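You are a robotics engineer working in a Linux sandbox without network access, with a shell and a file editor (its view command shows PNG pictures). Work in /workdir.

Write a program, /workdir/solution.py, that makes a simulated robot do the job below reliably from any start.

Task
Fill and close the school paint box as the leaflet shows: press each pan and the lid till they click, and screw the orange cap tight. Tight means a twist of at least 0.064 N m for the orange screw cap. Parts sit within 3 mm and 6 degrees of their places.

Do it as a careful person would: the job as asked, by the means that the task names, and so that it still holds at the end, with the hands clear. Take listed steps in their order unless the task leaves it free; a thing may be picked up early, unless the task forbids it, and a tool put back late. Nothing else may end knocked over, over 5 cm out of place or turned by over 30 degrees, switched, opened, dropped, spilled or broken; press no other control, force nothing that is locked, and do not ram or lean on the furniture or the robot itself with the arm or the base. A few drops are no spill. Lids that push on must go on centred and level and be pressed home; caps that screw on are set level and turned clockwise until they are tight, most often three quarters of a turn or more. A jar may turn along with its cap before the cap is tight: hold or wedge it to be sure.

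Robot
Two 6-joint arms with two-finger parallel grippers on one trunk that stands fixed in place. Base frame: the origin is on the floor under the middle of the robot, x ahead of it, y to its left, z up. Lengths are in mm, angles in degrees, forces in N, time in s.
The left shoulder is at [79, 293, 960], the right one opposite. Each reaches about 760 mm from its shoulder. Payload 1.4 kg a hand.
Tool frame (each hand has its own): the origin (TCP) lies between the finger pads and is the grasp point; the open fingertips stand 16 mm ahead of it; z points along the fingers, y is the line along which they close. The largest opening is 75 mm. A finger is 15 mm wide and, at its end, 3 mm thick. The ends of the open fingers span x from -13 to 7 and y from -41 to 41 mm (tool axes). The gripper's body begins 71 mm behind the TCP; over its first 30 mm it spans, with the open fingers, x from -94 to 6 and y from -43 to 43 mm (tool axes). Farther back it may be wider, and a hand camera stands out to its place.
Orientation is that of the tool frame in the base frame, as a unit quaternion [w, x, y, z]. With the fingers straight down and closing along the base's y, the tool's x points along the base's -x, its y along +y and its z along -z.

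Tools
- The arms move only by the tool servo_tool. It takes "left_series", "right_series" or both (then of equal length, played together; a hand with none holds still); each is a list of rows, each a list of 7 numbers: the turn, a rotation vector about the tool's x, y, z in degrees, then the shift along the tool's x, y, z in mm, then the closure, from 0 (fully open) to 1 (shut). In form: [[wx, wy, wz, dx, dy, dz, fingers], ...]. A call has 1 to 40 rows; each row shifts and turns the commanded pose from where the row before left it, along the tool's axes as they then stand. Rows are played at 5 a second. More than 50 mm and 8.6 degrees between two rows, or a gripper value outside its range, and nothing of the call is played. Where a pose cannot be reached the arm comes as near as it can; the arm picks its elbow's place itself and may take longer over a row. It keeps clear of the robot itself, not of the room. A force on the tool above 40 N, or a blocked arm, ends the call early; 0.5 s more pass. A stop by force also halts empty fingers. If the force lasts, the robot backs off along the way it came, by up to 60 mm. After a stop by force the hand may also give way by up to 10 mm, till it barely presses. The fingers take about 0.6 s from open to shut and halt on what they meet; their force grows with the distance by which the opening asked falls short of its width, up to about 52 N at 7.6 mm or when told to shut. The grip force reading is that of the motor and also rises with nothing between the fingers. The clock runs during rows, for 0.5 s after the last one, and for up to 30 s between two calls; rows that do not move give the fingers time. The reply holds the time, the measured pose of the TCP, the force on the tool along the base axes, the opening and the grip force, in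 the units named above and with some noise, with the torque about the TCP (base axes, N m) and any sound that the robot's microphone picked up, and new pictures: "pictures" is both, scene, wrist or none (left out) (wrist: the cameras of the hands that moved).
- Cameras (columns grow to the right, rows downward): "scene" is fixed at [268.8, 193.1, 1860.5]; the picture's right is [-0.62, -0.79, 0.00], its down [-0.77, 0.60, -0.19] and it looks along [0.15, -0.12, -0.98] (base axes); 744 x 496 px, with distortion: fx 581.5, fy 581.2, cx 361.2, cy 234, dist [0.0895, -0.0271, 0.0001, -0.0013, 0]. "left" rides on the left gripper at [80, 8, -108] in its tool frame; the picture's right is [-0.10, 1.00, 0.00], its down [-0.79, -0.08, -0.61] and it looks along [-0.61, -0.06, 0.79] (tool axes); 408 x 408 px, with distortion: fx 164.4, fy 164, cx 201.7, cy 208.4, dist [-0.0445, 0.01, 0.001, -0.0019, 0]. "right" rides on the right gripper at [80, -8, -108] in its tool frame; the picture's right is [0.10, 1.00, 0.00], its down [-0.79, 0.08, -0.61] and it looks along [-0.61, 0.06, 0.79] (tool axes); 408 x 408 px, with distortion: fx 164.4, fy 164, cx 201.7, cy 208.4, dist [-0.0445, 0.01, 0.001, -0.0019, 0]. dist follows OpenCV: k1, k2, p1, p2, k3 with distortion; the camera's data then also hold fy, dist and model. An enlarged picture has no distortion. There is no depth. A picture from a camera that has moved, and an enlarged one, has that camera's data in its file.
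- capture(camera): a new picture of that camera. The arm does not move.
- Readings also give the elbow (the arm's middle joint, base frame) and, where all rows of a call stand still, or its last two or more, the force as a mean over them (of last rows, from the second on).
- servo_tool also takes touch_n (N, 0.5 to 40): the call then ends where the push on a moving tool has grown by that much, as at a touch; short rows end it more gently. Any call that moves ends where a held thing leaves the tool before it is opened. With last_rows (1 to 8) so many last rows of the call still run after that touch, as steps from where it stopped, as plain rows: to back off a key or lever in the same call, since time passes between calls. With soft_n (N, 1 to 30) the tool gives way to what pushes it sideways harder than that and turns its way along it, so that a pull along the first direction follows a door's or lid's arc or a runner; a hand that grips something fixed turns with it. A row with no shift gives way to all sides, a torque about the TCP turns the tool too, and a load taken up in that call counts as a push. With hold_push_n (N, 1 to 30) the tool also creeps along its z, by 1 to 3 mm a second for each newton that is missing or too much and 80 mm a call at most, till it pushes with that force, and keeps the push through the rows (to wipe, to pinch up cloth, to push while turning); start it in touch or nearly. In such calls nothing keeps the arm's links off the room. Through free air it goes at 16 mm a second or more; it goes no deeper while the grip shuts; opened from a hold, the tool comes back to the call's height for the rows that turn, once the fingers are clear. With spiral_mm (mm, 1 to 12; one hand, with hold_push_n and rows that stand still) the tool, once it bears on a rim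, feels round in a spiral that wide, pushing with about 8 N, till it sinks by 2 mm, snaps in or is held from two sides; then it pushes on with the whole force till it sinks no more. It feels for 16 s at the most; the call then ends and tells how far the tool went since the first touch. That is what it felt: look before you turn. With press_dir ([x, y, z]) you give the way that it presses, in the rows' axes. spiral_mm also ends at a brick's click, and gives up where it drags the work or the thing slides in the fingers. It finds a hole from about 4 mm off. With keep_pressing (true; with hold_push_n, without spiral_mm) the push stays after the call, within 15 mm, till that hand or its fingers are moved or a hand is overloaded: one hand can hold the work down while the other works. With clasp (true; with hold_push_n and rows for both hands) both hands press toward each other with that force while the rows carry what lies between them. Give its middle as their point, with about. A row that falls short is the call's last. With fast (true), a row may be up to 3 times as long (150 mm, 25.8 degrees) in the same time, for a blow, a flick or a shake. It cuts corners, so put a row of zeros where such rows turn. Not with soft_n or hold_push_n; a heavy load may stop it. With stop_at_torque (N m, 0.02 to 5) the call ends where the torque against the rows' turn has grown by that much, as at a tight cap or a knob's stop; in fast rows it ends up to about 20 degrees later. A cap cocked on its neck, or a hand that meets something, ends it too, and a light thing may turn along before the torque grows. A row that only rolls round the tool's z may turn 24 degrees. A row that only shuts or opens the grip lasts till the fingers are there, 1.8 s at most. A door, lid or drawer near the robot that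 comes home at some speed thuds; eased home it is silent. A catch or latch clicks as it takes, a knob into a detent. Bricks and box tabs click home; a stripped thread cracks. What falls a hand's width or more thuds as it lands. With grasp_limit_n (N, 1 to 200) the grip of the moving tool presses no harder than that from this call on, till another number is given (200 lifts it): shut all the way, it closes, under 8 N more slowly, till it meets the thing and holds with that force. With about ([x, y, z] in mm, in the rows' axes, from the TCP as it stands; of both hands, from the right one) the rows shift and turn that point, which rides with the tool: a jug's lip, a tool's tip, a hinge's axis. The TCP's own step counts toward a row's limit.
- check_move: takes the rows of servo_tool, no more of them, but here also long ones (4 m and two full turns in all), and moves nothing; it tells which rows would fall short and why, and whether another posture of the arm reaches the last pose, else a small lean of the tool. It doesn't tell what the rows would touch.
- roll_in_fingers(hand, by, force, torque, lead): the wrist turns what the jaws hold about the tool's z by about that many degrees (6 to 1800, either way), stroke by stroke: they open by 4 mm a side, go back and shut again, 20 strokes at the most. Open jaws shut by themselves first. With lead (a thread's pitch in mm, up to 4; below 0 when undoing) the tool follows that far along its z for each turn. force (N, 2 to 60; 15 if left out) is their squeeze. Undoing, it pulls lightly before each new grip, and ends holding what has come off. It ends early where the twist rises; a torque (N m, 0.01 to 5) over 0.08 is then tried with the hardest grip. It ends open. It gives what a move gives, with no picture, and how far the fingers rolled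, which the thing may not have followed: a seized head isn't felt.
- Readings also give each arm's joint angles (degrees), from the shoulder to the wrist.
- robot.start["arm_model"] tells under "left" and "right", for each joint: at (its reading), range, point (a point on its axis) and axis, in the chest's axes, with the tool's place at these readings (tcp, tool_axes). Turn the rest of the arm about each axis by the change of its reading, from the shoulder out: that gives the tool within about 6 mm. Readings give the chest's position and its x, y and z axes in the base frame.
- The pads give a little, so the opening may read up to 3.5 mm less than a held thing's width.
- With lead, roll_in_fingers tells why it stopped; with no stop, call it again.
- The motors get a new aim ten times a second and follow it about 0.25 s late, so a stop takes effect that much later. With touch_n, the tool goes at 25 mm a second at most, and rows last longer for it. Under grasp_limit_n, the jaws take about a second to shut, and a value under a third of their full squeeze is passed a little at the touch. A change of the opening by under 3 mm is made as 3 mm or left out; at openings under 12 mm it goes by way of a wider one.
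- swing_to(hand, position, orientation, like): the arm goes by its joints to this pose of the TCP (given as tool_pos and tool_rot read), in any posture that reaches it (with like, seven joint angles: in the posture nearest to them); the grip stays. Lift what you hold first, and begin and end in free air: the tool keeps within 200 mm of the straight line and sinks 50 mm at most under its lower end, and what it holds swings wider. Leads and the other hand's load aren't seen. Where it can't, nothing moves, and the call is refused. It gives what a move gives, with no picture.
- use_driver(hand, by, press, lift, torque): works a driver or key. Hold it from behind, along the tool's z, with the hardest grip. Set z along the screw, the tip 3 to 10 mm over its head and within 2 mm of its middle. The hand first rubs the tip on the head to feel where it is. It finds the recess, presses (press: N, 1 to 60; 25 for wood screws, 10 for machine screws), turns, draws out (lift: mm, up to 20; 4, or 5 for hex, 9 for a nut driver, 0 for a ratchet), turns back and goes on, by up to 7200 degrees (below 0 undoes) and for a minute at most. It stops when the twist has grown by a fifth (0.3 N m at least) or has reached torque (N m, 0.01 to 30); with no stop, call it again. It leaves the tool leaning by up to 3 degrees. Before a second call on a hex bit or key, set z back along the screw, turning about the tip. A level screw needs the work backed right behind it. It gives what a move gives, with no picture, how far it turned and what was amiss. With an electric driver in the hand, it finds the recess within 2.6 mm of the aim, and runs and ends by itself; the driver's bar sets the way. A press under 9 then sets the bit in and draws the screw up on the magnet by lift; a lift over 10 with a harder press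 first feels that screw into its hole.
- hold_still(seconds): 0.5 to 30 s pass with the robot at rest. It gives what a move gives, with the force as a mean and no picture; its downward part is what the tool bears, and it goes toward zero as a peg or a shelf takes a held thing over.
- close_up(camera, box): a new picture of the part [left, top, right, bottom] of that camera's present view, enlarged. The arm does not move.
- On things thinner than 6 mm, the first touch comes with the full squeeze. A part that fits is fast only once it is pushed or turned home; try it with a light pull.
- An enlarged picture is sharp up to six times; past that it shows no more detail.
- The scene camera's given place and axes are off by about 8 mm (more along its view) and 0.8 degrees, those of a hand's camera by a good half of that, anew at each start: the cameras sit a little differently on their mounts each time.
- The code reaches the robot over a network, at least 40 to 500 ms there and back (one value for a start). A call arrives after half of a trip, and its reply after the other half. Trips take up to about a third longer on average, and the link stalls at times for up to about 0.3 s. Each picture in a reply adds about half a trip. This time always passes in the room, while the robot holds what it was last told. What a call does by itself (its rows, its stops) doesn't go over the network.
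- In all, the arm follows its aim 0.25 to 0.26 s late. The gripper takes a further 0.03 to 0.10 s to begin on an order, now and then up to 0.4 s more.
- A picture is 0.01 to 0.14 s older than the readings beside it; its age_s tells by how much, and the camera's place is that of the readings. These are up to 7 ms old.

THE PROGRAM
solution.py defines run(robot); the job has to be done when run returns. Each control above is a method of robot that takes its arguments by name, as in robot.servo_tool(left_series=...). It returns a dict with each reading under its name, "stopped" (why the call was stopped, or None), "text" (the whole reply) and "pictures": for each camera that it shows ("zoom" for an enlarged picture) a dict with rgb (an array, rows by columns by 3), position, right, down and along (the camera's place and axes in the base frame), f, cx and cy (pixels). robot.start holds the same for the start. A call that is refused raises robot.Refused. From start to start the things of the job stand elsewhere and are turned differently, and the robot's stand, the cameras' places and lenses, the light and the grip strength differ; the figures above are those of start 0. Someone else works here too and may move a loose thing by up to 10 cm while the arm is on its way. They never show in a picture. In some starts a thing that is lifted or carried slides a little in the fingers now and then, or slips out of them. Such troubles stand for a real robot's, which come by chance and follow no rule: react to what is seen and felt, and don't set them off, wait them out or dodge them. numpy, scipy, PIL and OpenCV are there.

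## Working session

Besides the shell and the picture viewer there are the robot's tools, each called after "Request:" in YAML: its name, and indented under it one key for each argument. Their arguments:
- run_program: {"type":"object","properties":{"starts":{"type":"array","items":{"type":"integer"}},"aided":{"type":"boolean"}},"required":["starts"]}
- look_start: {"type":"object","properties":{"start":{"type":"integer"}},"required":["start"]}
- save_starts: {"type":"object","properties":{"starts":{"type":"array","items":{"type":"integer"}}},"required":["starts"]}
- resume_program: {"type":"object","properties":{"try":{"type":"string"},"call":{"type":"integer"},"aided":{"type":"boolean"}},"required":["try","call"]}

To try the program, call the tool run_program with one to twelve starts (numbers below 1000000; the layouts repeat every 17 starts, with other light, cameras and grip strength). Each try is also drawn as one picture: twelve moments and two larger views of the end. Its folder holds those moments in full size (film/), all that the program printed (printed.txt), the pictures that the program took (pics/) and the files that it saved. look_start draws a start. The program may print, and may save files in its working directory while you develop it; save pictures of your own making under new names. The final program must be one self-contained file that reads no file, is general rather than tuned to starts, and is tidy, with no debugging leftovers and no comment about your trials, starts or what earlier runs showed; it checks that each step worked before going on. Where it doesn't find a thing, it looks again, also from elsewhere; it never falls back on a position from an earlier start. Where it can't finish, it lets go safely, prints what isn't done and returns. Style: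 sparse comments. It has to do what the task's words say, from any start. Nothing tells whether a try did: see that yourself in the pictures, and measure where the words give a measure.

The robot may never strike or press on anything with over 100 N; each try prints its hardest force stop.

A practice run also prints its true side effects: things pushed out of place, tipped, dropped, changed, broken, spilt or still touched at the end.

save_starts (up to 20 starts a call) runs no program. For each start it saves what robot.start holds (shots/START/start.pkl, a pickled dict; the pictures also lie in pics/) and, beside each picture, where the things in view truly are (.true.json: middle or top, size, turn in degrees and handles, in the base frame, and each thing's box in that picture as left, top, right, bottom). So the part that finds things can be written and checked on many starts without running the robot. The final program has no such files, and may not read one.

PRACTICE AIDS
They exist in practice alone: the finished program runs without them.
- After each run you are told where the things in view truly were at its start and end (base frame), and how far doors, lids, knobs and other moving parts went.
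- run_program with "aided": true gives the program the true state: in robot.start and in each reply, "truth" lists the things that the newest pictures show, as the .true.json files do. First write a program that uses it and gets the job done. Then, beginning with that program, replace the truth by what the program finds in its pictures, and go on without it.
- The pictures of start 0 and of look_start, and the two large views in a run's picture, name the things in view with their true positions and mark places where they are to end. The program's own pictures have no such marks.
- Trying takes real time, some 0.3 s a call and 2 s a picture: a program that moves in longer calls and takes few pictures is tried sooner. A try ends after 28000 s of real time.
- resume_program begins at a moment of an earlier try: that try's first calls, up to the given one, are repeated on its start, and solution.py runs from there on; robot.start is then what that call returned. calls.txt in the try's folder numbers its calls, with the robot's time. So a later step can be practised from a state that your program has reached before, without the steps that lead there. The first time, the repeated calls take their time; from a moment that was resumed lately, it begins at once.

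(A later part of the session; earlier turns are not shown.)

```bash
cd /workdir && cat src/46_spot.py
```

```text
def enclosed_spots(view, middle, reach, cell=1.25):
    """Points near the middle that edges surround as they would a small part, each with a score up to 1."""
    points = grid(middle[:2] - reach, middle[:2] + reach, 5, cell)
    rgb, seen = top_view(view, points)
    seen = ndimage.binary_erosion(seen, iterations=4)
    if not seen.any():
        return []
    slopes = np.gradient(cv2.GaussianBlur(np.log(rgb + 12), (0, 0), 0.8), axis=(0, 1))
    whole = np.sqrt((slopes[0] ** 2 + slopes[1] ** 2).sum(-1)) + 1e-9
    floor, sides = max(4 * np.quantile(whole[seen], 0.4), 0.025), []
    for angle in np.arange(16) * np.pi / 8:
        way = np.array([np.cos(angle), np.sin(angle)])
        across = norm(way[0] * slopes[0] + way[1] * slopes[1])
        clear = (across ** 2 / (across ** 2 + floor ** 2) * (across / whole) ** 2 * seen).astype(np.float32)
        ray = np.zeros((41, 41), np.uint8)
        ray[tuple((20 + np.outer(np.arange(5, 24) / cell, way)).round().astype(int).T)] = 1
        sides.append(cv2.dilate(clear, ray, borderValue=0))
    score = cv2.GaussianBlur(np.sort(sides, 0)[:6].mean(0), (0, 0), 4 / cell)
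    peaks = (score == ndimage.maximum_filter(score, 25)) & (score > 0.12)
    return list(zip(score[peaks], points[peaks]))


# For the two long parts: the colour channel, length and likely heights of their streak, and their poses in its frame.
Streak = collections.namedtuple("Streak", "channel length heights poses")
STREAKS = {BRUSH: Streak(0, 115, (14,), [pose(rot(Y, way * np.pi / 2), (21 * way, 0, -2)) for way in (1, -1)]),
           LID: Streak(2, 65, (45, 58, 71), [pose(rot(Z, np.pi / 2) @ rot(X, lean * DEG)) @ pose(None, -28 * Z)
                                             for lean in (0, -3.5, 3.5, -7, 7)])}


def streaks(view, middle, reach, shape, on_box):
    """Slender patches in the brush's red or the blue of the lid's handle: how far off their length is, and their poses.

    The box is blue too, but paler than the handle where it is seen through the lid.
    """
    channel, expected, heights, _ = STREAKS[shape]
    points = grid(middle[:2] - reach, middle[:2] + reach, heights[0], 1.0)
    rgb, seen = top_view(view, points)
    if not seen.any():
        return []
    rgb = rgb / np.median(rgb[seen] / rgb[seen].mean(-1, keepdims=True), 0)
    rival = rgb[..., 1:].max(-1) if channel == 0 else rgb[..., 0]
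    beside = (abs(view.on_plane(view.pixels(points)[0], 5)[..., :2]) > BOX_HALF + 6).any(-1) | (channel == 0)
    strong = (rgb[..., channel] > np.where(beside, 1.5, 1.85) * rival + 4) & (beside | on_box)
    strong &= seen & ((points[..., 0] < 140) | (abs(points[..., 1]) > 280))
    labels, count = ndimage.label(ndimage.binary_opening(strong, iterations=2))
    found = []
    for k in range(1, count + 1):
        spots = points[labels == k]
        spread, axes = np.linalg.eigh(np.cov(spots[:, :2].T))
        width, length = np.sqrt(12 * spread)
        if max(2.4 * width, 45) < length < 1.6 * expected and width < 28:
            found.append((abs(length - expected), pose(rot(Z, np.arctan2(axes[1, 1], axes[0, 1])), spots.mean(0))))
    return sorted(found, key=lambda streak: streak[0])


def fit_long(shape, views, point, on_box):
    _, _, heights, poses = STREAKS[shape]
    places = [pose(place[:3, :3], view.on_plane(view.pixels(place[:3, 3])[0], height)) for view in views
              for _, place in streaks(view, point, 110, shape, on_box)[:2] for height in heights[:1 + 2 * on_box]]
    fits = [Fit(shape.edges, views, place @ way, sigmas(8, 4), (10, 8, 6, 4, 3, 2, 1.2), slack=1.5)
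            for place in places for way in poses]
    return max(fits, key=lambda fit: fit.merit, default=None)


def cake_line(view, place):
    """How deep the dark line is that a cake on this pan's top would draw inside the rim, as a share of the brightness."""
    depths = []
    for out, along in ((X, Y), (-X, Y), (Y, X), (-Y, X)):
        points = 6 * Z + np.linspace(-0.7, 0.7, 40)[:, None] * along * PAN.half + out * PAN.half
        rgb, seen = top_view(view, apply(place, points + np.arange(-4.5, 0.1, 0.15)[:, None, None] * out))
        if seen.all():
            level = rgb.mean((1, 2))
            brim = np.minimum(np.maximum.accumulate(level), np.maximum.accumulate(level[::-1])[::-1])
            depths.append((brim - level).max() / level.max())
    return max(depths, default=0.0)


HUES = {DABBER: (1.0, 0.82, 0.2), ERASER: (0.22, 0.62, 0.4), CAP: (1.0, 0.45, 0.18)}
PAINTS = {"white": (0.89, 0.88, 0.89), "yellow": (0.9, 0.73, 0.2), "orange": (0.86, 0.43, 0.2),
          "red": (0.72, 0.21, 0.21), "pink": (0.91, 0.53, 0.68), "purple": (0.43, 0.26, 0.59),
          "blue": (0.19, 0.32, 0.67), "teal": (0.14, 0.53, 0.57), "green": (0.24, 0.54, 0.26),
          "brown": (0.41, 0.28, 0.21), "grey": (0.52, 0.53, 0.57), "black": (0.22, 0.22, 0.24)}


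def paint_distance(a, b):
    """How unlike two colours are. Brightness counts for little, as a shadow may lie on one of them."""
    a, b = np.maximum(a, 0.01), np.maximum(b, 0.01)
    return np.hypot(norm(a / a.sum() - b / b.sum()), 0.2 * np.log(a.sum() / b.sum()))


def shows_hue(view, point, hue):
    rgb, seen = top_view(view, grid(point[:2] - 15, point[:2] + 15, point[2], 1.0))
    rgb = rgb[seen] / surroundings(view, point)
    chroma = rgb / (rgb.sum(-1, keepdims=True) + 1e-3) - 1 / 3
    return np.sum((norm(chroma) > 0.08) & (unit(chroma) @ unit(hue - np.mean(hue)) > 0.95)) > 60


def paint_seen(view, place):
    """The colour of a pan's cake, with its white rim as 1, or None if the view does not show it."""
    colour = face_colour(view, place, PAN)
    rim, seen = top_view(view, apply(place, Edges.rectangle(6 * Z, (21, 31), 0, 1.0).points)[None])
    if colour is None or seen.mean() < 0.5:
        return None
    grey = surroundings(view, place[:3, 3])
    return colour / grey * grey.mean() / np.quantile(rim[seen].mean(-1), 0.87)


def identify(views, point):
    """The small part that lies at the point, as its shape and fit, or None."""
    patches, fits = [Patch(view, point) for view in views], {}
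    for reach, shape in itertools.product((9, 18), SKETCHES):
        if shape not in HUES or any(shows_hue(view, point, HUES[shape]) for view in views):
            fit = search(shape, views, patches, reach)
            fits[shape] = max(fit, fits.get(shape, fit), key=lambda f: f.merit)
        found = max(fits, key=lambda s: fits[s].merit)
        if fits[found].share > (0.65 if shape is CAP else 0.85):
            break
    fit = fits[found]
    if fit.share < 0.6 and fit.merit < 33:
        return None
    if found in (PAN, CAP) and is_flipped(found, views, fit):
        fit = Fit(found.edges, views, fit.pose @ pose(rot(X, np.pi)), sigmas(5, 10), (2.5, 1.5, 1, 0.7),
                  slack=1.5, shifts=fit.shifts)
    return found, fit


def above_table(shape, place, views):
    """Draws a pose that reaches into the table back along the line of sight, where it is least sure."""
    sight = unit(place[:3, 3] - np.mean([view.eye for view in views], 0))
    depth = TABLE - 1 - apply(place, np.concatenate(shape.hulls))[:, 2].min()
    return moved(place, sight * max(depth, 0) / sight[2])


def face_colour(view, place, shape):
    """The colour in the middle of a part's top, or None if the view does not show it."""
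    top = apply(place, grid(-0.5 * shape.half, 0.5 * shape.half, shape.half[2], 1.0))
    rgb, seen = top_view(view, top)
    if seen.mean() > 0.5 and unit(view.eye - place[:3, 3]) @ place[:3, 2] > 0.3:
        return np.median(rgb[seen], 0)
    return None


def is_flipped(shape, views, fit):
    """Whether top and bottom are mistaken for each other: a pan's top has its cake, and a cap is dark inside."""
    votes = []
    for (k, view), side in itertools.product(enumerate(views), (1, -1)):
        place = fit.seen_by(view, k) @ pose(rot(X, (side < 0) * np.pi))
        colour = face_colour(view, place, shape)
        if colour is None:
            continue
        around = surroundings(view, place[:3, 3])
        if shape is CAP:
            votes.append(side if colour[0] > 0.45 * around[0] else -side)
        elif np.ptp(colour / around) > 0.25 * (colour / around).max():
            votes.append(3 * side)
        else:
            votes.append(side * np.clip(cake_line(view, place) / 0.02 - 1, -1, 3))
    return sum(votes) < 0 if votes else shape is CAP and fit.pose[2, 2] < 0


def surroundings(view, point):
    """The colour of the grey ground around a part."""
    ring = rot(Z, np.arange(60) * 6 * DEG) @ X * np.array([24, 28, 32])[:, None, None]
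    rgb, seen = top_view(view, ring + point)
    return np.median(rgb[seen], 0) + 1 if seen.any() else np.full(3, 128.0)
```

```bash
cd /workdir && cat dev/lib.py; cat dev/v6.py; cat dev/dbg.py; sed -n 1,218p src/40_shapes.py
```

```text
import pickle,glob,sys,time,os
sys.path.insert(0,'/workdir/dev')
from mont import *
exec(compile(''.join(open(f).read() for f in sorted(glob.glob('/workdir/src/[0-9]*.py'))),'/workdir/dev/_all.py','exec'))
open('/workdir/dev/_all.py','w').write(''.join(open(f).read() for f in sorted(glob.glob('/workdir/src/[0-9]*.py'))))
np.set_printoptions(precision=2,suppress=True,linewidth=200)
def rtool(r,h):
    q=r[h+'_tool_rot']; return pose(Rotation.from_quat([*q[1:],q[0]]).as_matrix(),r[h+'_tool_pos'])
def pcam(p):
    return pose(Rotation.from_matrix(np.array([p['right'],p['down'],p['along']]).T).as_matrix(),p['position'])
def load(p): return pickle.load(open(p,'rb'))
def draw(view,edges,scale=2,col=(255,0,0),im=None,g=.7):
    if im is None:
        im=gam(view.rgb.clip(0,255),g); im[view.clear<.5]=(im[view.clear<.5]*.7+[0,30,0]).astype('u1')
        im=cv2.resize(im,None,fx=scale,fy=scale,interpolation=cv2.INTER_CUBIC)
    if edges is not None:
      pts=edges.points if hasattr(edges,'points') else edges
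      for u in view.pixels(pts)[0]:
        if abs(u).max()<5000: cv2.circle(im,tuple((((u+.5)*scale-.5)*16).round().astype(int).tolist()),16,col,-1,cv2.LINE_AA,4)
    return im
def dg(s): return np.r_[s[:3],s[3:]/DEG]
def lview(l,block=True):
    if 'rgb' not in l: l['rgb']=cv2.imdecode(l['jpg'],1)[...,::-1 if l.get('bgr') else 1].copy()
    v=View(dict(rgb=l['rgb'],f=l['f'],cx=l['centre'][0]+.5,cy=l['centre'][1]+.5),l['cam']); v.tool=l['tool']; v.opening=l['opening']; v.raw=l['rgb']
    if block: v.block_fingers(l['tool'],l['opening'])
    return v
from lib import *
L=load(glob.glob('runs/'+sys.argv[1])[0]+'/log.pkl'); ims=[]
idx=list(map(int,sys.argv[2:]))
for i in idx:
    l=L[i]; im=gam(cv2.imdecode(l['jpg'],1)[...,::-1].copy()); im=cv2.resize(im,None,fx=2,fy=2,interpolation=cv2.INTER_CUBIC)
    for u in l.get('uv',[])[::2]:
        if abs(u).max()<2000: cv2.circle(im,tuple(((u*2+.5)*16).round().astype(int).tolist()),16,(255,0,0),-1,cv2.LINE_AA,4)
    ims.append(im)
Image.fromarray(np.vstack([np.hstack(r+[0*r[0]]*(2-len(r))) for r in batches(ims,2)])).save('pics/a.png')
import pickle,time,inspect as _insp,traceback
np.set_printoptions(precision=1,suppress=True,linewidth=200)
LOG=[]; OUT=open('trace.txt','w',buffering=1); JOB=[None]; CALLS=[0]; BRIEF=[]
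def dg(s): return np.r_[s[:3],s[3:]/DEG]
def now(): return max(a.reply['time'] for a in JOB[0].bench.arms) if JOB[0] else 0
def P(*a): print(f'[{now():.0f}|{len(LOG)-1}]',*a,file=OUT)
def B(*a): P('**',*a); BRIEF.append((f'[{now():.0f}] '+' '.join(map(str,a)))[:700 if 'Error' in str(a) else 110])
def tl(T): return round(np.arccos(np.clip(-T[2,2],-1,1))/DEG)
def wrap(owner,name,before=None,after=None):
    f=getattr(owner,name) if not isinstance(owner,dict) else owner[name]
    def g(*a,**k):
        if before: before(*a,**k)
        r=f(*a,**k)
        if after: after(r,*a,**k)
        return r
    if isinstance(owner,dict): owner[name]=g
    else: setattr(owner,name,g)
def callers():
    f=_insp.currentframe(); o=[]
    while f:
        if f.f_code.co_name not in('g','callers','<lambda>','_look','_play','_sb'): o.append(f.f_code.co_name)
        f=f.f_back
    return o
def _v(r,self,pic,cam): self.jpg=cv2.imencode('.jpg',pic['rgb'][...,::-1],[1,95,cv2.IMWRITE_JPEG_SAMPLING_FACTOR,cv2.IMWRITE_JPEG_SAMPLING_FACTOR_444])[1]
wrap(View,'__init__',after=_v)
def _look(v,self,*a,**k):
    v.log=dict(tag='<'.join(callers()[:2]),jpg=v.jpg,bgr=True,f=v.f,centre=v.centre,cam=v.cam,tool=v.tool,opening=v.opening,hand=self.hand,q=v.q,time=self.reply['time'],truth=self.truth); LOG.append(v.log)
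wrap(Arm,'look',after=_look)
def _track(f,shape,v,place,*a,**k):
    if 'check_hold' in v.log['tag']: P('   slid?',round(f.share,2),f.count,dg(gap(place,f.pose))); return
    v.log.update(uv=v.pixels(shape.edges(v,f.pose).placed(f.pose).points)[0].astype('f4'),share=f.share,shape=shape.name,start=place,pose=f.pose,fcam=v.cam)
    P('   track',v.log['tag'],round(f.share,2),f.count,dg(gap(place,f.pose)),'open',v.opening)
wrap(globals(),'track',after=_track)
def _ch0(s,part,*a): part.was=part.hold
def _ch(r,s,part,*a):
    v=s.views[-1]; m=unhidden(part.shape,s.bench.terrain(),True); f=Fit(m,[v],part.hold,sigmas(.001,.001),(.7,))
    v.log.update(uv=v.pixels(m(v,part.hold).placed(part.hold).points)[0].astype('f4'),share=f.share,shape=part.shape.name,start=part.was,pose=part.hold,first=part.first_hold,fcam=v.cam)
    P('   hold',v.log['tag'][11:],round(f.share,2),f.count,len(s.views),dg(gap(part.was,part.hold)),'open',v.opening)
wrap(Job,'check_hold',before=_ch0,after=_ch)
TRUTH={}
def _listen(r,s,reply):
    for t in reply.get('truth') or []: TRUTH[t['name']]=t
    s.truth=reply.get('truth')
wrap(Arm,'listen',after=_listen)
FITS=[]
wrap(Fit,'__init__',after=lambda r,s,*a,**k:FITS.append(s))
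def _box(ok,self,v,edges,learn=True):
    v.fit=max(FITS,key=lambda f:f.support)
    v.log.update(uv=v.pixels(edges.points)[0].astype('f4'),share=v.fit.share,ok=ok,learn=learn,fcam=v.cam,info=v.fit.info)
    P('   box',self.hand[0],ok,round(v.fit.share,2),v.fit.count,dg(gap(np.eye(4),v.fit.pose)))
wrap(Arm,'find_box',before=lambda *a,**k:FITS.clear(),after=_box)
def _seat(f,shape,terrain,views,place):
    for v in views: v.log.update(uv=v.pixels(unhidden(shape,terrain)(v,f.pose).placed(f.pose).points)[0].astype('f4'),share=f.share,shape=shape.name,start=place,pose=f.pose,fcam=v.cam)
    P('   seat',shape.name,len(views),round(f.share,2),f.count,dg(gap(place,f.pose)))
wrap(globals(),'seat_fit',after=_seat)
wrap(Bench,'look_in_box',after=lambda r,s,part:P('  in_box',r,part.spot,part.pose[2,:3]*100))
wrap(Job,'poke',before=lambda s,part,step:B(' poke',step.name))
def _id(r,views,point):
    for k,v in enumerate(views):
        v.log.update(spot=point)
        if r: T=r[1].seen_by(v,k); v.log.update(uv=v.pixels(r[0].edges(v,T).placed(T).points)[0].astype('f4'),share=r[1].share,shape=r[0].name,pose=r[1].pose)
    P('  identify',point,r and (r[0].name,round(r[1].share,2),r[1].pose[:3,3],180-tl(r[1].pose)))
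wrap(globals(),'identify',after=_id)
def _note(r,self,reply):
    ex=[l[:170] for l in reply['text'].split('\n') if l and not l.startswith(('time','left_','right_','chest','left joints','right joints'))]
    if JOB[0] and (reply.get('stopped') or any('heard' in e or 'reach' in e for e in ex)): (P if all('snap' in e or 'torque' in e or ('blocked' in e and 'press' in callers()) or 'stops so far' in e for e in ex) else B)('  !!',self.hand,callers()[2:5],ex)
wrap(Arm,'note',after=_note)
def FM(a): return np.array(a.reply[a.hand+'_wrist_force']),np.array(a.reply[a.hand+'_moment'])*100
wrap(Job,'__init__',after=lambda r,s,robot:JOB.__setitem__(0,s))
STEP=[0]
wrap(Job,'fit_in',before=lambda s,step,*a:(STEP.__setitem__(0,step.name),P('=====',step.name,'cpu',round(time.process_time()),MEM())))
wrap(Plan,'first_grasp',after=lambda r,s,place,*a:P('plan',r.arm.hand,'at',place[:3,3],'w',r.width,'tilt',tl(r.place@r.grasp),'cost',round(r.cost,1),'g',r.grasp[:3,3],'askew',round(norm(log(r.hold@r.grasp))/DEG),'margin',round(r.arm.room(r.place@r.grasp)[1])))
wrap(Job,'take',after=lambda r,s,part,*a:B('replan') if not r else P(' taken',part.holder.opening,'paint',part.paints and (np.median(part.paints,0)*100).round()))
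wrap(Job,'bring',before=lambda s,part,place:P(' bring',callers()[0],place[:3,3],'tilt',tl(place@inv(part.hold)),'up',place[2,:3]))
wrap(Job,'insert',after=lambda r,s,part,plan,step,goal:(P if r else B)(' inserted',step.name,r,dg(gap(goal,part.pose))))
def _off(r,s,part,place,*a,**k):
    LOG[-1].update(part=moved(place,-r),hold=part.hold,vtool=LOG[-1].get('fcam',LOG[-1]['cam'])@inv(part.holder.cal.mount()),step=STEP[0]); P('  offset',callers()[1],dg(r),'F',FM(part.holder)[0])
wrap(Job,'offset',after=_off)
wrap(Arm,'press',after=lambda r,a,*x:P('  pressed clicks',sum(a.clicks),*FM(a)))
wrap(Arm,'let_go',before=lambda a,o,*x:P('  let_go',o,*FM(a),'at',a.tool[:3,3],'yaw',round(np.arctan2(-a.tool[0,1],a.tool[1,1])/DEG),'w',a.opening))
wrap(Bench,'look_again',before=lambda s,part:P(' look_again',part.shape.name,part.spot))
wrap(Bench,'scan',before=lambda s,pts,*a:P(' scan',len(pts),[x.name for x in s.missing()]))
wrap(Job,'stroke_for',after=lambda r,s,cap,*a:P(' stroke',r[0].hand,len(r[1]),tl(r[1][0]),r[1][0][:3,3]))
wrap(Job,'turn_cap',after=lambda r,s,a,*x:P('  turned',r,a.opening,*FM(a)))
def _sb(self,*a): Exception.__init__(self,*a); B('SETBACK',STEP[0],str(a[0])[:60],*callers()[1:4])
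Setback.__init__=_sb
def save(**kw): pickle.dump(LOG,open('log.pkl','wb'))
_co=Job.carry_out
def _co2(s):
    try: _co(s)
    except (Failure,Setback): raise
    except Exception: B(traceback.format_exc()[-700:]); raise
Job.carry_out=_co2
_run=run
def run(robot):
    try: _run(robot)
    except Exception: B(traceback.format_exc()[-700:])
    finally:
        save(); print('\n'.join(BRIEF[:8])); print('done',len(JOB[0].done),'cpu',round(time.process_time()),'clicks',sum(JOB[0].bench.clicks),'mem',MEM())
def _sv(r,b):
    if not hasattr(b,'dumped'):
        b.dumped=1; pickle.dump(dict(parts=[(p.shape.name,p.pose,p.paints) for p in b.parts],cal=[(a.cal.box,a.cal.seat,a.cal.values) for a in b.arms]),open('parts.pkl','wb'))
wrap(Bench,'survey',after=_sv)
wrap(Job,'has_stayed',after=lambda r,s,part,step,struck:(P if r else B)(' stayed',step.name,r,struck))
def _fl(f,shape,views,point,on_box):
    P('  fit_long',shape.name,point,f and (round(f.share,2),f.pose[:3,3],180-tl(f.pose)))
wrap(globals(),'fit_long',after=_fl)


# ---------------------------------------------------------------- the parts' shapes

class Solid:
    """A convex piece with rounded edges. Each edge point lies between two faces, with normals a and b."""

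    sign, creased, vivid = 0, True, False

    def outline(self, eye):
        """The fields of Edges, and which of them are in sight, for eyes of shape (..., 3)."""
        sight = unit(eye[..., None, :] - self.base)
        a, b = (sight * self.a).sum(-1), (sight * self.b).sum(-1)
        ridge = unit(self.a + self.b)
        rim = a * b < 0
        out = unit(np.cross(self.along, sight))
        out *= np.sign((out * ridge).sum(-1, keepdims=True) + 1e-9)
        radius = np.broadcast_to(self.radius, len(self.base))
        points = self.base + radius[:, None] * np.where(rim[..., None], out, ridge)
        blur = np.where(rim, 0.12, 0.12 + 0.25 * radius)
        crease = (np.minimum(a, b) > 0.3) & self.creased
        sign = np.where(rim & self.vivid, 3, self.sign)
        return points, np.broadcast_to(self.along, points.shape), out, sign, blur, rim | crease

    def hull(self):
        return self.base + self.a * np.max(self.radius) + self.b * np.max(self.radius)

    def crossing(self, eye, way, axes):
        first, last = ((self.centre + side * (self.half - 0.3) - eye)[..., axes] / way[..., axes] for side in (-1, 1))
        return np.minimum(first, last).max(-1), np.maximum(first, last).min(-1)


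class Block(Solid):
    def __init__(self, size, radius, height=0.0, step=2.5, vivid=False):
        self.half, self.radius, self.centre, self.vivid = np.divide(size, 2), radius, height * Z, vivid
        rows = []
        for i, sa, sb in itertools.product(range(3), (-1, 1), (-1, 1)):
            along, a, b = np.roll(np.eye(3), -i, 0) * [[1], [sa], [sb]]
            n = round(2 * (self.half[i] - radius) / step)
            rows += [(self.centre + (a + b + along * (2 * k + 1 - n) / n) * (self.half - radius), along, a, b)
                     for k in range(n)]
        self.base, self.along, self.a, self.b = np.swapaxes(rows, 0, 1)

    def faces(self):
        """For each way to pinch it: the closing axis, the width, and the half size of the face that the pads meet."""
        return [(axis, 2 * self.half[axis], self.half - 0.5 * np.max(self.radius)) for axis in range(3)]

    def hull(self):
        return self.centre + corners(-self.half, self.half)

    def hides(self, eye, points):
        enter, leave = self.crossing(eye, points - eye + 1e-9, [0, 1, 2])
        return (enter < leave) & (enter < 1)


class Drum(Solid):
    def __init__(self, width, length, radius, height=0.0, step=2.5, vivid=False):
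        self.half, self.radius, self.centre, self.vivid = np.array([width, width, length]) / 2, radius, height * Z, vivid
        n = round(np.pi * width / step)
        self.a = np.tile(rot(Z, np.arange(n) * 2 * np.pi / n) @ X, (2, 1))
        self.b = np.repeat([Z, -Z], n, 0)
        self.base, self.along = self.centre + (self.a + self.b) * (self.half - radius), np.cross(Z, self.a)
        n = round(length / step)
        self.levels = np.tile((2 * np.arange(n) + 1 - n) / n * (length / 2 - radius), 2)

    def faces(self):
        return [(0, 2 * self.half[0], np.array([9, 2, self.half[2] - 0.5]))]

    def outline(self, eye):
        toward = unit(eye * (1, 1, 0))[..., None, :]
        lean = np.minimum(self.half[0] / norm(eye[..., :2]), 1)[..., None, None]
        sides = np.repeat([-1, 1], len(self.levels) // 2)[:, None]
        out = lean * toward + np.sqrt(1 - lean ** 2) * sides * np.cross(Z, toward)
        points = self.centre + out * self.half[0] + self.levels[:, None] * Z
        steep = np.broadcast_to((norm(unit(eye)[..., :2]) > 0.3)[..., None], points.shape[:-1])
        flanks = points, np.broadcast_to(Z, points.shape), out, np.full(steep.shape, 3 * self.vivid), np.full(steep.shape, 0.25), steep
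        return [np.concatenate(pair, eye.ndim - 1) for pair in zip(super().outline(eye), flanks)]

    def hides(self, eye, points):
        way = points - eye + 1e-9
        enter, leave = self.crossing(eye, way, [2])
        square = (way[..., :2] ** 2).sum(-1)
        nearest = -(eye * way)[..., :2].sum(-1) / square
        depth = ((self.half[0] - 0.3) ** 2 - ((eye + nearest[..., None] * way)[..., :2] ** 2).sum(-1)) / square
        chord = np.sqrt(np.maximum(depth, 0))
        enter, leave = np.maximum(enter, nearest - chord), np.minimum(leave, nearest + chord)
        return (enter < leave) & (enter < 1)


class Lathe:
    """A slender piece turned about z, given as rows of height and radius. It is painted between its first two marks."""

    def __init__(self, profile, marks, step=2.5):
        self.heights, self.radii = np.transpose(profile)
        self.levels = np.tile(np.arange(self.heights[0] + 1, self.heights[-1], step), 2)
        self.marks, self.centre = np.repeat(marks, 3), 0 * Z

    def faces(self):
        return [(0, 2 * self.radii.max(), np.array([9, 1.5, 14]))]

    def hull(self):
        half = np.array([self.radii.max(), self.radii.max(), self.heights[-1]])
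        return corners(-half, half)

    def outline(self, eye):
        toward = unit(eye * (1, 1, 0))[..., None, :]
        flank = np.repeat([-1, 1], len(self.levels) // 2)[:, None] * np.cross(Z, toward)
        ring = unit(toward + np.resize([-0.6, 0, 0.6], len(self.marks))[:, None] * np.cross(Z, toward))
        out, levels = np.concatenate([flank, ring], -2), np.r_[self.levels, self.marks]
        points = out * np.interp(levels, self.heights, self.radii)[:, None] + levels[:, None] * Z
        along = np.concatenate([0 * flank + Z, np.cross(Z, ring)], -2)
        out = np.concatenate([flank, 0 * ring + np.outer(np.sign(self.marks), Z)], -2)
        seen = norm(unit(eye[..., None, :] - points)[..., :2]) > 0.3
        sign = np.broadcast_to(3 * (levels <= self.marks[3]), seen.shape)
        return points, along, out, sign, np.full(seen.shape, 0.2), seen

    def hides(self, eye, points):
        way = points - eye + 1e-9
        nearest = -(eye * way)[..., :2].sum(-1) / (way[..., :2] ** 2).sum(-1)
        spot = eye + nearest[..., None] * way
        return (nearest < 1) & (norm(spot[..., :2]) < np.interp(spot[..., 2], self.heights, self.radii, 0, 0))


class Shell(Block):
    """A block of clear, bluish plastic: only its rim shows, and it hides nothing."""

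    sign, creased = 2, False

    def hides(self, eye, points):
        return np.zeros(points.shape[:-1], bool)


class Mouth:
    """The rim of a round opening in a face that looks up (side 1) or down (-1)."""

    def __init__(self, width, height, side, step=2.5):
        n = round(np.pi * width / step)
        self.out, self.side = rot(Z, np.arange(n) * 2 * np.pi / n) @ X, side
        self.points = height * Z + self.out * width / 2

    def outline(self, eye):
        seen = unit(eye[..., None, :] - self.points)[..., 2] * self.side > 0.25
        points, along, out = (np.broadcast_to(v, seen.shape + (3,)) for v in (self.points, np.cross(Z, self.out), self.out))
        return points, along, out, np.full(seen.shape, -1), np.full(seen.shape, 0.15), seen

    @staticmethod
    def hides(eye, points):
        return np.zeros(points.shape[:-1], bool)


class Shape:
    """A part made of pieces, about the middle of its size. The turns leave it the same.

    It is held by its first piece, which the grip makes narrower by the share squash.
    Of its edges, the share clarity can be expected to show in a picture.
    """

    def __init__(self, name, size, pieces, turns, squash=0.0, clarity=1.0):
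        self.name, self.half, self.pieces, self.turns = name, np.divide(size, 2), pieces, np.array(turns)
        self.squash, self.clarity = squash, clarity
        self.corners = corners(-self.half, self.half)
        self.rim = np.concatenate([np.linspace(a, b, int(norm(a - b) / 15) + 2) for a, b in itertools.combinations(self.corners, 2)
                                   if np.sum(a != b) == 1])
        self.solids = [piece for piece in pieces if not isinstance(piece, Mouth)]
        self.hulls = [piece.hull() for piece in self.solids]

    def outline(self, eye):
        parts = []
        for piece in self.pieces:
            *fields, seen = piece.outline(eye)
            for other in self.pieces:
                if other is not piece:
                    seen = seen & ~other.hides(eye[..., None, :], fields[0])
            parts.append((*fields, seen))
        return [np.concatenate(field, eye.ndim - 1) for field in zip(*parts)]

    def edges(self, view, place):
        *fields, seen = self.outline((view.eye - place[:3, 3]) @ place[:3, :3])
        return Edges(*fields)[seen]

    def hides(self, place, eye, points):
        start, ends = (eye - place[:3, 3]) @ place[:3, :3], (points - place[:3, 3]) @ place[:3, :3]
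        return np.any([piece.hides(start, ends) for piece in self.pieces], 0)


class Pan(Shape):
    """A white body with a cake of paint on top. The rim around the cake is brighter than what borders on it."""

    def __init__(self):
        body, cake = Block((22, 32, 13.5), 1.2, -0.75), Block((19.6, 29.6, 1.5), 0.7, 6.75)
        upper, foot = body.a[:, 2] + body.b[:, 2] > 0, cake.a[:, 2] + cake.b[:, 2] < 0
        body.sign, body.creased, cake.creased = upper * 1, ~upper, False
        cake.base[foot] += (cake.a + cake.b)[foot] * cake.radius
        cake.radius = cake.radius * ~foot
        super().__init__("pan", (22, 32, 15), [body, cake], spins(2))

    def outline(self, eye):
        points, along, out, sign, blur, seen = super().outline(eye)
        body, eye = self.pieces[0], eye[..., None, :]
        beside = points + 0.6 * out
        on_rim = body.hides(eye, eye + 2 * (beside - eye)) & (np.arange(seen.shape[-1]) >= len(body.base))
        return points, along, out, np.where(on_rim, -1, sign), blur, seen


def spins(n):
    return list(rot(Z, np.arange(n) * 2 * np.pi / n))


ANY_WAY_UP = spins(2) + [turn @ rot(X, np.pi) for turn in spins(2)]
PAN = Pan()
WELL = Shape("well", (34, 34, 25.3), [Block((34, 34, 18), 3, -3.65), Drum(24, 7.3, 0.3, 9), Mouth(21.3, 12.65, 1)], spins(4),
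             clarity=0.9)
DABBER = Shape("dabber", (36, 26, 18), [Block((36, 26, 18), 2.8, vivid=True)], ANY_WAY_UP, 0.17)
ERASER = Shape("eraser", (40, 18, 15), [Block((40, 18, 15), 2, vivid=True)], ANY_WAY_UP, 0.03)
CAP = Shape("cap", (31.7, 31.7, 12), [Drum(31.7, 12, 1.4, vivid=True)], spins(24))
BRUSH = Shape("brush", (9, 9, 152), [Lathe(((-76, 2.7), (-60, 3.5), (-40, 4.3), (34, 4.3), (45, 3.8), (56, 3.5), (62, 4.1),
                                             (66, 3.5), (71, 2.5), (76, 0.6)), (-76, 34, 56))], spins(24))
LID = Shape("lid", (150, 240, 35.4), [Block((12, 60, 14), 2, 24.7), Shell((149.8, 239.8, 35.4), 0.3, 0, 4)], spins(2), clarity=0.64)
```

```bash
cd /workdir && cat src/60_bench.py; cat src/35_terrain.py; cat src/58_plan.py
```

```text
# ---------------------------------------------------------------- the bench and what is on it

IN_FRONT = (500.0, 40.0, 752.0)  # the middle of the table area in which the box is looked for


class Part:
    """A loose part: where it lies, or which arm holds it and how, and the colours seen of its paint."""

    def __init__(self, shape, place):
        self.shape, self.pose = shape, place
        self.holder, self.width, self.home, self.paints = None, 0.0, False, []
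        self.hold, self.first_hold, self.taken_hold = None, None, None

    @property
    def spot(self):
        return self.pose[:3, 3]

    @property
    def shortfall(self):
        """How much narrower than the part the opening of the hand that holds it is."""
        return self.width * (1 - self.shape.squash) - self.holder.opening

    def cover(self, terrain):
        for hull in self.shape.hulls:
            terrain.add(apply(self.pose, hull))

    @property
    def paint(self):
        return np.median(self.paints, 0)

    @property
    def looks_white(self):
        return bool(self.paints) and min(PAINTS, key=lambda name: paint_distance(self.paint, PAINTS[name])) == "white"

    def unlikeness(self, other):
        return paint_distance(self.paint, other.paint) if self.paints and other.paints else 0.1

    def note_paint(self, view, place):
        paint = paint_seen(view, place) if self.shape is PAN and place[2, 2] > 0.7 else None
        if paint is not None:
            self.paints.append(paint)


class Bench:
    """Both arms, and what is known of the things in front of them."""

    def __init__(self, robot):
        self.robot, self.parts, self.clicks = robot, [], []
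        self.arms = [Arm(robot, hand, pose(None, IN_FRONT), self.clicks) for hand in HANDS]
        self.fixed = furniture(pose(None, IN_FRONT))
        self.shunned = Terrain()  # where nothing is to be put down
        self.surveyed = False

    def terrain(self, *without):
        terrain = self.fixed.copy()
        for part in self.parts:
            if part not in without and part.holder is None:
                part.cover(terrain)
        return terrain

    def airspace(self):
        """The terrain with room to spare, raised everywhere while the place of some part is unknown."""
        terrain, missing = self.terrain().widened(10), self.missing()
        return Terrain(np.maximum(terrain.height, 30 if self.surveyed and LID not in missing else 60)) if missing else terrain

    def sight_blockers(self, part):
        """The terrain that can hide a part: the lid is clear."""
        return self.terrain(part, *(other for other in self.parts if other.shape is LID))

    def held(self):
        return next((part for part in self.parts if part.holder), None)

    def missing(self):
        have = collections.Counter(part.shape for part in self.parts)
        return list((collections.Counter(step.shape for step in STEPS) - have).elements())

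    def park(self, arm):
        side = SIDE[arm.hand]
        if not arm.parked:
            arm.travel(inv(arm.cal.box) @ pose(facing(side * 50, 10), (245, side * 520, 930)), self.airspace(), opening=OPEN)
        arm.parked = True

    def use(self, arm):
        for other in self.arms:
            if other is not arm:
                self.park(other)
        arm.parked = False
        return arm

    def nearest_arm(self, point):
        return self.arms[int(apply(self.arms[0].cal.box, [point])[0, 1] < 0)]

    def go_and_see(self, arm, point, distance, earlier=(), wish=-3 * Z):
        """Takes the arm to where it sees the point, about along the wish and unlike the earlier lines of sight."""
        terrain, options = self.airspace(), []
        for scale, slant in itertools.product((1, 1.3, 1.7), (20, 5)):
            tools, sight, cost = arm.vantages(point, scale * distance, terrain, slant)
            cost += 1.2 * (scale - 1) - sight @ wish + (slant < 20) * 0.1
            for before in earlier:
                cost += 2 * np.exp(-(norm(sight - before) / 0.4) ** 2)
            options += zip(cost, tools, sight)
        if not options:
            raise Failure("there is no place to look from")
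        _, tool, sight = min(options, key=lambda option: option[0])
        with contextlib.suppress(Setback):
            self.use(arm).travel(tool, terrain, opening=OPEN)
        return sight

    def landmarks(self, view):
        """The edges of the box and of the pans that have clicked into it, as far as no part hides them."""
        pans = [part for part in self.parts if part.home and part.shape is PAN]
        frames = BOX_EDGES
        for pan in pans:
            frames = frames[(abs(frames.points - pan.spot)[:, :2] > np.divide(PAN_SLOT, 2) + 0.5).any(1)]
        cakes = [PAN.edges(view, pan.pose).placed(pan.pose) for pan in pans]
        edges = Edges.join([frames] + [cake[cake.points[:, 2] > 17.5][::2] for cake in cakes])
        for part in self.parts:
            place = view.tool @ part.hold if part.holder is view.arm else part.pose
            if norm(place[:2, 3]) < 220:
                edges = edges[~part.shape.hides(place, view.eye, edges.points + 0.7 * unit(view.eye - edges.points))]
        return edges

    def sight_box(self, arm, middle=None, radius=0.0, learn=True):
        """A picture of the box, with the camera's pose corrected by it if view.sure.

        A picture of just a part of it also pins the arm's calibration there.
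        """
        view = arm.look(corners((-62, -110, 10), (62, 110, 10)), 5) if middle is None else arm.look(middle, radius)
        view.sure = arm.find_box(view, self.landmarks(view), learn)
        if view.sure and middle is not None:
            arm.cal.pin(view.q, view.cam)
        return view

    def landmarks_seen(self, view):
        """Those landmarks that show in a view, and those that should but do not."""
        edges, _, _, strength = find_steps(view, self.landmarks(view), 0.7)
        return edges[strength > 3.5 * view.grain], edges[strength <= 3.5 * view.grain]

    def covered_spots(self, view):
        """Points in the box where something unknown hides the landmarks, each with a score."""
        lost = self.landmarks_seen(view)[1].points
        near = norm(lost[:, None] - lost) < 18
        return [(some.sum() / 30, view.on_plane(view.pixels(lost[some].mean(0))[0], 20)) for some in near]

    def locate_box(self):
        earlier = []
        for arm, shift in zip(self.arms * 3, (0, 0, 150, -150, 300, -300)):
            earlier.append(self.go_and_see(arm, shift * Y, 380, earlier))
            wide = arm.look(shift * Y, 260)
            for guess in box_guesses(wide, 200 + abs(shift), 3.0):
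                close = arm.look(apply(guess, corners((-62, -110, 10), (62, 110, 10))), 25)
                fit = Fit(lambda *_: BOX_EDGES, [close], guess, sigmas(15, 4), (10, 8, 6, 4, 2, 1, 1))
                if fit.share > 0.75 and fit.support > 100:
                    box = pose(None, IN_FRONT + fit.pose[:3, 3] * (1, 1, 0))
                    for each in self.arms:
                        each.cal.box = box
                    self.fixed = furniture(box)
                    return
        raise Failure("the box was not found")

    def start_up(self):
        for arm in self.arms:
            self.park(arm)
            arm.find_fingers()
        self.locate_box()
        for arm in self.arms:
            earlier = []
            for distance in (260, 200, 380, 200, 260):
                earlier.append(self.go_and_see(arm, 0 * X, distance, earlier))
                self.sight_box(arm)
            if len(arm.cal.sightings) < 3:
                raise Failure(f"the {arm.hand} camera does not make out the box")

    def views_of(self, point, distance, radius, count=2):
        """Pictures of a point from several sides. In the box, its landmarks are masked out."""
        arm, earlier, views = self.nearest_arm(point), [], []
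        for _ in range(count):
            earlier.append(self.go_and_see(arm, point, distance, earlier))
            pinned = over_box(point) and self.sight_box(arm, point, 110).sure
            views.append(arm.look(point, radius))
            if pinned:
                marks = self.landmarks_seen(views[-1])[0]
                for spot, along in zip(marks.points, marks.along):
                    views[-1].block([spot - 2 * along, spot + 2 * along], 0.2)
        return views

    def add(self, shape, views, fit):
        """Takes a part into the list, unless it is there already."""
        if any(norm(part.spot - fit.pose[:3, 3]) < 12 for part in self.parts):
            return
        part = Part(shape, above_table(shape, fit.pose, views))
        for k, view in enumerate(views):
            part.note_paint(view, fit.seen_by(view, k))
        if shape not in self.missing():
            twins = [other for other in self.parts if other.shape is shape and not other.home]
            if not twins:
                return
            self.parts.remove(min(twins, key=part.unlikeness))
        self.parts.append(part)

    def inspect(self, point):
        views = self.views_of(point, 210, 42)
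        found = identify(views, point)
        if found:
            self.add(found[0], views, found[1])

    def explained(self, point):
        """Whether a known part accounts for edges around this point."""
        return any((abs(apply(inv(part.pose), [point])[0]) < part.shape.half + 9 * (not part.home)).all() for part in self.parts)

    def scan(self, points, least=0.35, earlier=()):
        """Looks at the table around these points, and inspects what it finds there until no part is missing."""
        tiles, spots = [], []
        for point in points:
            arm = self.nearest_arm(point)
            self.go_and_see(arm, point, 300, earlier)
            view = self.sight_box(arm) if norm(point) < 300 else None
            if view and view.sure and norm(point) < 120 and self.surveyed:
                spots += self.covered_spots(view)
            tiles.append((arm.look(point, 125), point))
        for view, _ in tiles:
            view.cam = view.arm.cal.camera(view.q)
        for shape in STREAKS:
            found = [streak for view, point in tiles if shape in self.missing()
                     for streak in streaks(view, point, 150, shape, self.surveyed)]
            for _, place in sorted(found, key=lambda streak: streak[0])[:3]:
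                if shape in self.missing():
                    radius = norm(shape.half) + 15
                    views = self.views_of(place[:3, 3], 2 * radius, radius)
                    fit = fit_long(shape, views, place[:3, 3], self.surveyed)
                    if fit and fit.share > 0.6 * shape.clarity:
                        self.add(shape, views, fit)
        spots += [(score * (0.6 if point[0] < -232 else 1), point) for view, middle in tiles
                  for score, point in enclosed_spots(view, middle, 150) if -260 < point[0] < 165 and not over_box(point, 12)]
        queue = []
        for score, point in sorted(spots, key=lambda spot: -spot[0]):
            if score > least and not self.explained(point) and all(norm(point - other) > 24 for other in queue):
                queue.append(point)
        count = len(self.missing())
        for point in sorted(queue[:count], key=lambda p: p[1]) + queue[count:count + 8]:
            if any(shape in SKETCHES for shape in self.missing()) and not self.explained(point):
                self.inspect(point)

    def survey(self):
        """Searches the whole table, each time from other places, until all parts are found."""
        for shift, least, earlier in ((0, 0.35, ()), (75, 0.25, [-Z]), (-40, 0.2, [unit(X - Z)])):
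            if self.missing():
                rows = [y + shift for y in (380, 230, 80, -80, -230, -380)] + [-455] * (shift > 0)
                self.scan([np.array([x, y, 0.0]) for y in rows for x in (-145, 40)], least, earlier)
        if self.missing():
            raise Failure("not found: " + ", ".join(shape.name for shape in self.missing()))
        self.surveyed = True

    def look_in_box(self, part):
        """Measures the pose of a part that is in the box about where it was thought to be. Returns whether it is."""
        shape, terrain, radius = part.shape, self.terrain(part), norm(part.shape.half) + 18
        views, model = self.views_of(part.spot, max(210, 2 * radius), radius, 3), unhidden(shape, terrain)
        fit = seat_fit(shape, terrain, views, part.pose)
        if fit.share < 0.8:
            starts = [track(shape, view, part.pose, sigmas(3, 5), axis, model).pose for view in views for axis in (X, Y, Z)]
            fit = max((Fit(model, views, start, sigmas(4, 8), (4, 3, 2, 1, 0.7), slack=0.3) for start in [part.pose] + starts),
                      key=lambda each: each.merit)
        found = fit.share > 0.6 * shape.clarity
        part.pose = fit.pose if found else part.pose
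        return found

    def look_again(self, part):
        """Finds a part anew that is not, or may not be, as it was last seen."""
        point = part.spot * (1, 1, 0) + (18 if over_box(part.spot) else 6) * Z
        lying = self.terrain(part).clearance(apply(part.pose, part.shape.rim)) < 15
        if over_box(point) and lying and part in self.parts and self.look_in_box(part):
            return
        self.parts = [other for other in self.parts if other is not part]
        if part.shape in SKETCHES:
            self.inspect(point)
        for offsets in ([0 * X], [90 * Y, -90 * Y]):
            if self.missing():
                self.scan([point * (1, 1, 0) + offset for offset in offsets])
        self.survey()

    def part_for(self, step):
        """The part that a step asks for. Pans are told apart by matching all their colours at once."""
        parts = [part for part in self.parts if part.shape is step.shape and not part.home]
        if step.shape is not PAN:
            return parts[0]
        names = list(PAINTS)[-len(parts):]
        costs = [[paint_distance(part.paint, PAINTS[name]) ** 2 if part.paints else 0 for part in parts] for name in names]
        return parts[linear_sum_assignment(costs)[1][0]]


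# ---------------------------------------------------------------- what stands on the table

TABLE = -12.0
BOARD = np.array([[-155.0, -415.0], [125.0, 415.0]])


class Terrain:
    """The height of the table and of all that is on it, on a millimetre grid."""

    LOW, SIZE = np.array([-480, -720]), np.array([800, 1440])

    def __init__(self, height=None):
        self.height = np.full(self.SIZE, TABLE, np.float32) if height is None else height

    def copy(self):
        return Terrain(self.height.copy())

    def add(self, points):
        cells = (np.asarray(points)[:, :2] - self.LOW).round().astype(np.int32)
        low, high = np.clip(cells.min(0), 0, self.SIZE), np.clip(cells.max(0) + 1, 0, self.SIZE)
        patch = self.height[low[0]:high[0], low[1]:high[1]]
        if patch.size:
            cover = cv2.fillConvexPoly(np.zeros(patch.shape, np.uint8), cv2.convexHull((cells - low)[:, ::-1].copy()), 1)
            np.maximum(patch, np.max(np.asarray(points)[:, 2]), out=patch, where=cover > 0)

    def widened(self, margin, steps=0, drop=0.0):
        """Everything grown sideways by margin, then by further steps of 2 mm that each lie lower by drop."""
        height = cv2.dilate(self.height, np.ones((2 * margin + 1,) * 2, np.uint8))
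        for _ in range(steps):
            height = np.maximum(height, cv2.dilate(height, np.ones((5, 5), np.uint8)) - drop)
        return Terrain(height)

    def at(self, points):
        cells = np.clip((points[..., :2] - self.LOW + 0.5).astype(np.int32), 0, self.SIZE - 1)
        return self.height[cells[..., 0], cells[..., 1]]

    def clearance(self, points):
        return (points[..., 2] - self.at(points)).min(-1)


def furniture(box):
    """The fixed things around the empty box, whose pose in the base frame is given."""
    terrain = Terrain()
    terrain.add(corners((*BOARD[0], 0), (*BOARD[1], 0)))
    for height in range(0, 300, 10):  # the leaflet leans back on its stand
        terrain.add(corners((150 + height / 2, -320, 0), (320, 320, height + 10)))
    terrain.add(apply(inv(box), corners((-200, -520, 0), (150, 520, 895))))  # the robot's trunk
    for hand in HANDS:
        terrain.add(apply(inv(box), arm_root(hand) + corners((-55, -55, 0), (55, 55, 80))))
    terrain.add(corners((*-BOX_HALF, 0), (*BOX_HALF, 6)))
    for side, (near, far) in itertools.product((-1, 1), (((72, -120), BOX_HALF), ((-75, 117), BOX_HALF))):
        terrain.add(corners((*near, 0), (*far, 12)) * (side, side, 1))
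    for centre, size, kind in box_tops():
        if kind > 0:
            terrain.add(centre + corners((*-size / 2, 0), (*size / 2, 0)))
    return terrain


# ---------------------------------------------------------------- planning transfers

TRANSFER = 3.5  # the cost of picking a part up once more
# place: the part's pose; grasp: the tool's pose in its frame; hold: its pose in tool axes once it is pinched.
Pick = collections.namedtuple("Pick", "cost arm place grasp hold width")


def slant(tools, shape=None):
    """The cost of fitting a part in with the hand leaning, when the camera sees the box at a flat angle."""
    return (np.arccos(np.clip(-tools[..., 2, 2], -1, 1)) / DEG / (25 if shape is LID else 30)) ** 3


def free_spots(terrain, shape, near, most=14):
    """Places on the board with room to put a part down, beginning with those nearest to a point."""
    room = int(norm(np.sort(shape.half)[1:])) + 7
    spots = grid(BOARD[0] + min(room, 85), BOARD[1] - (room, min(room, 85)), 0, 6.0).reshape(-1, 3)
    spots = spots[terrain.widened(room).at(spots) < 1]
    spots, kept = spots[np.argsort(norm(spots - near))], []
    while len(spots) and len(kept) < most:
        kept.append(spots[0])
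        spots = spots[norm(spots - spots[0]) > 35 + 4 * len(kept)]
    return np.reshape(kept, (-1, 3))


class Plan:
    """The cheapest chain of transfers that takes a part to its goal.

    On the way the part may be put down on the board, to be turned over or taken up by the other hand.
    togo holds the cost that remains from each free spot and way of resting there.
    """

    def __init__(self, arms, terrain, shape, goal, shunned):
        self.arms, self.shape, self.grasps = arms, shape, grasps_of(shape)
        self.terrain, self.roomy, self.goals = terrain, terrain.widened(3), goal @ pose(shape.turns)
        ground = Terrain(np.maximum(terrain.height, shunned.height))
        self.spots = free_spots(ground, shape, apply(inv(arms[0].cal.box), [(430, 0, 752)])[0])
        grasps, turns = self.grasps, facing(YAWS[:, None], TILTS)
        tools, spare = self.goals[:, None] @ grasps.tools, 10 if shape is LID else 2
        self.finish = np.array([(strain(arm, tools, grasps.widths, terrain, (1, 7), spare) + slant(tools, shape)).min(0)
                                for arm in arms])
        tools = pose(turns, self.spots[:, None, None] + 16 * Z - turns @ NIP)
        hands = np.stack([strain(arm, tools, grasps.widths.max(), self.roomy, (10, 16), 6) for arm in arms], 1).astype(np.float32)
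        self.togo, level = np.full((len(self.spots), len(RESTS)), np.inf, np.float32), grasps.level
        for _ in range(4):
            put = np.full((len(arms), len(grasps.grasp)), np.inf)
            for hand, togo in zip(hands, self.togo):
                put = np.minimum(put, (hand[..., grasps.tilt] + togo[grasps.rests]).min(1))
            self.onward = self.best_for_grasps(put + grasps.stance_costs)
            held = (np.minimum(self.finish, self.onward) + grasps.costs + TRANSFER)[:, grasps.grasp] + grasps.stance_costs
            for hand, togo in zip(hands, self.togo):
                taken = (hand[..., grasps.tilt[level]] + held[:, None, level].astype(np.float32)).min(0)
                np.minimum.at(togo, grasps.rests[:, level].ravel(), taken.ravel())

    def best_for_grasps(self, costs):
        best = np.full(self.finish.shape, np.inf)
        for row, values in zip(best, costs):
            np.minimum.at(row, self.grasps.grasp, values)
        return best

    def first_grasp(self, place, direct=True, shun=()):
        """The best way to pick the part up, with less room to spare if need be."""
        later = (np.minimum(self.finish, self.onward) if direct else self.onward) + self.grasps.costs
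        for margin in (3, 1, 0):
            pick = self.pick(place, self.terrain.widened(margin), later, shun)
            if np.isfinite(pick.cost):
                return pick
        raise Setback("no hand can take the part to its place")

    def pick(self, place, terrain, later, shun):
        """Where the part is hard to get at, the hand may come in a little askew. It shuns the grasps that failed."""
        grasps, places, options = self.grasps, place @ pose(self.shape.turns), []
        square = places[:, None] @ grasps.tools
        for twist, lean in itertools.product((0, -5, 5, -10, 10), (0, -2.5, 2.5)):
            turns = rot(Z, twist * DEG) @ square[..., :3, :3] @ rot(Y, lean * DEG)
            tools = pose(turns, square[..., :3, 3] + (square[..., :3, :3] - turns) @ NIP)
            now = np.array([strain(arm, tools, grasps.widths, terrain, (0, 7, 14)) for arm in self.arms])
            costs = now + later[:, None] + abs(twist) / 8
            for arm, failed in shun:
                costs[self.arms.index(arm)] += 0.5 + 2.5 * np.exp(-(norm(turns - failed[:3, :3]).max(-1) / 0.4) ** 2)
            best = side, turn, k = np.unravel_index(costs.argmin(), costs.shape)
            options.append(Pick(costs[best], self.arms[side], places[turn], inv(places[turn]) @ tools[turn, k],
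                                inv(grasps.tools[k]), grasps.widths[k]))
            if len(options) == 1 and now[best] < 3.5 and np.isfinite(costs[best]):
                break
        return min(options, key=lambda option: option.cost)

    def to_goal(self, arm, hold, width):
        """The cost of taking the held part to its goal, and its pose there."""
        tools = self.goals @ inv(hold)
        costs = strain(arm, pose(None, Z) @ tools, width, self.terrain, (0, 7), -3) + slant(tools, self.shape)
        return costs.min(), self.goals[costs.argmin()]

    def to_spot(self, part):
        """The cost of going on by way of the board, and the held part's pose as it is put down there."""
        arm, hold, width = part.holder, part.hold, part.width
        closing = hold[1, :3]
        turns = RESTS[:, None] @ rot(closing, np.arange(-45, 46, TURN_STEP) * DEG)
        face, fall, _ = settling(self.shape, turns[..., 2, :])
        rest, lean = np.nonzero((face == np.arange(len(RESTS))[:, None] % 6) & np.isfinite(fall) & (abs(turns @ closing)[..., 2] < 0.3))
        turns = turns[rest, lean]
        heights = -(turns[:, 2] @ np.concatenate(self.shape.hulls).T).min(1)
        places = pose(turns, self.spots[:, None] + heights[:, None] * Z)
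        costs = strain(arm, places @ inv(hold), width, self.roomy, (0, 10, 16), 2) + fall[rest, lean]
        costs += np.minimum(self.togo[:, self.grasps.kinds[rest]], 99)
        if not np.isfinite(costs).any():
            return np.inf, part.pose
        return costs.min(), places[np.unravel_index(costs.argmin(), costs.shape)]
```

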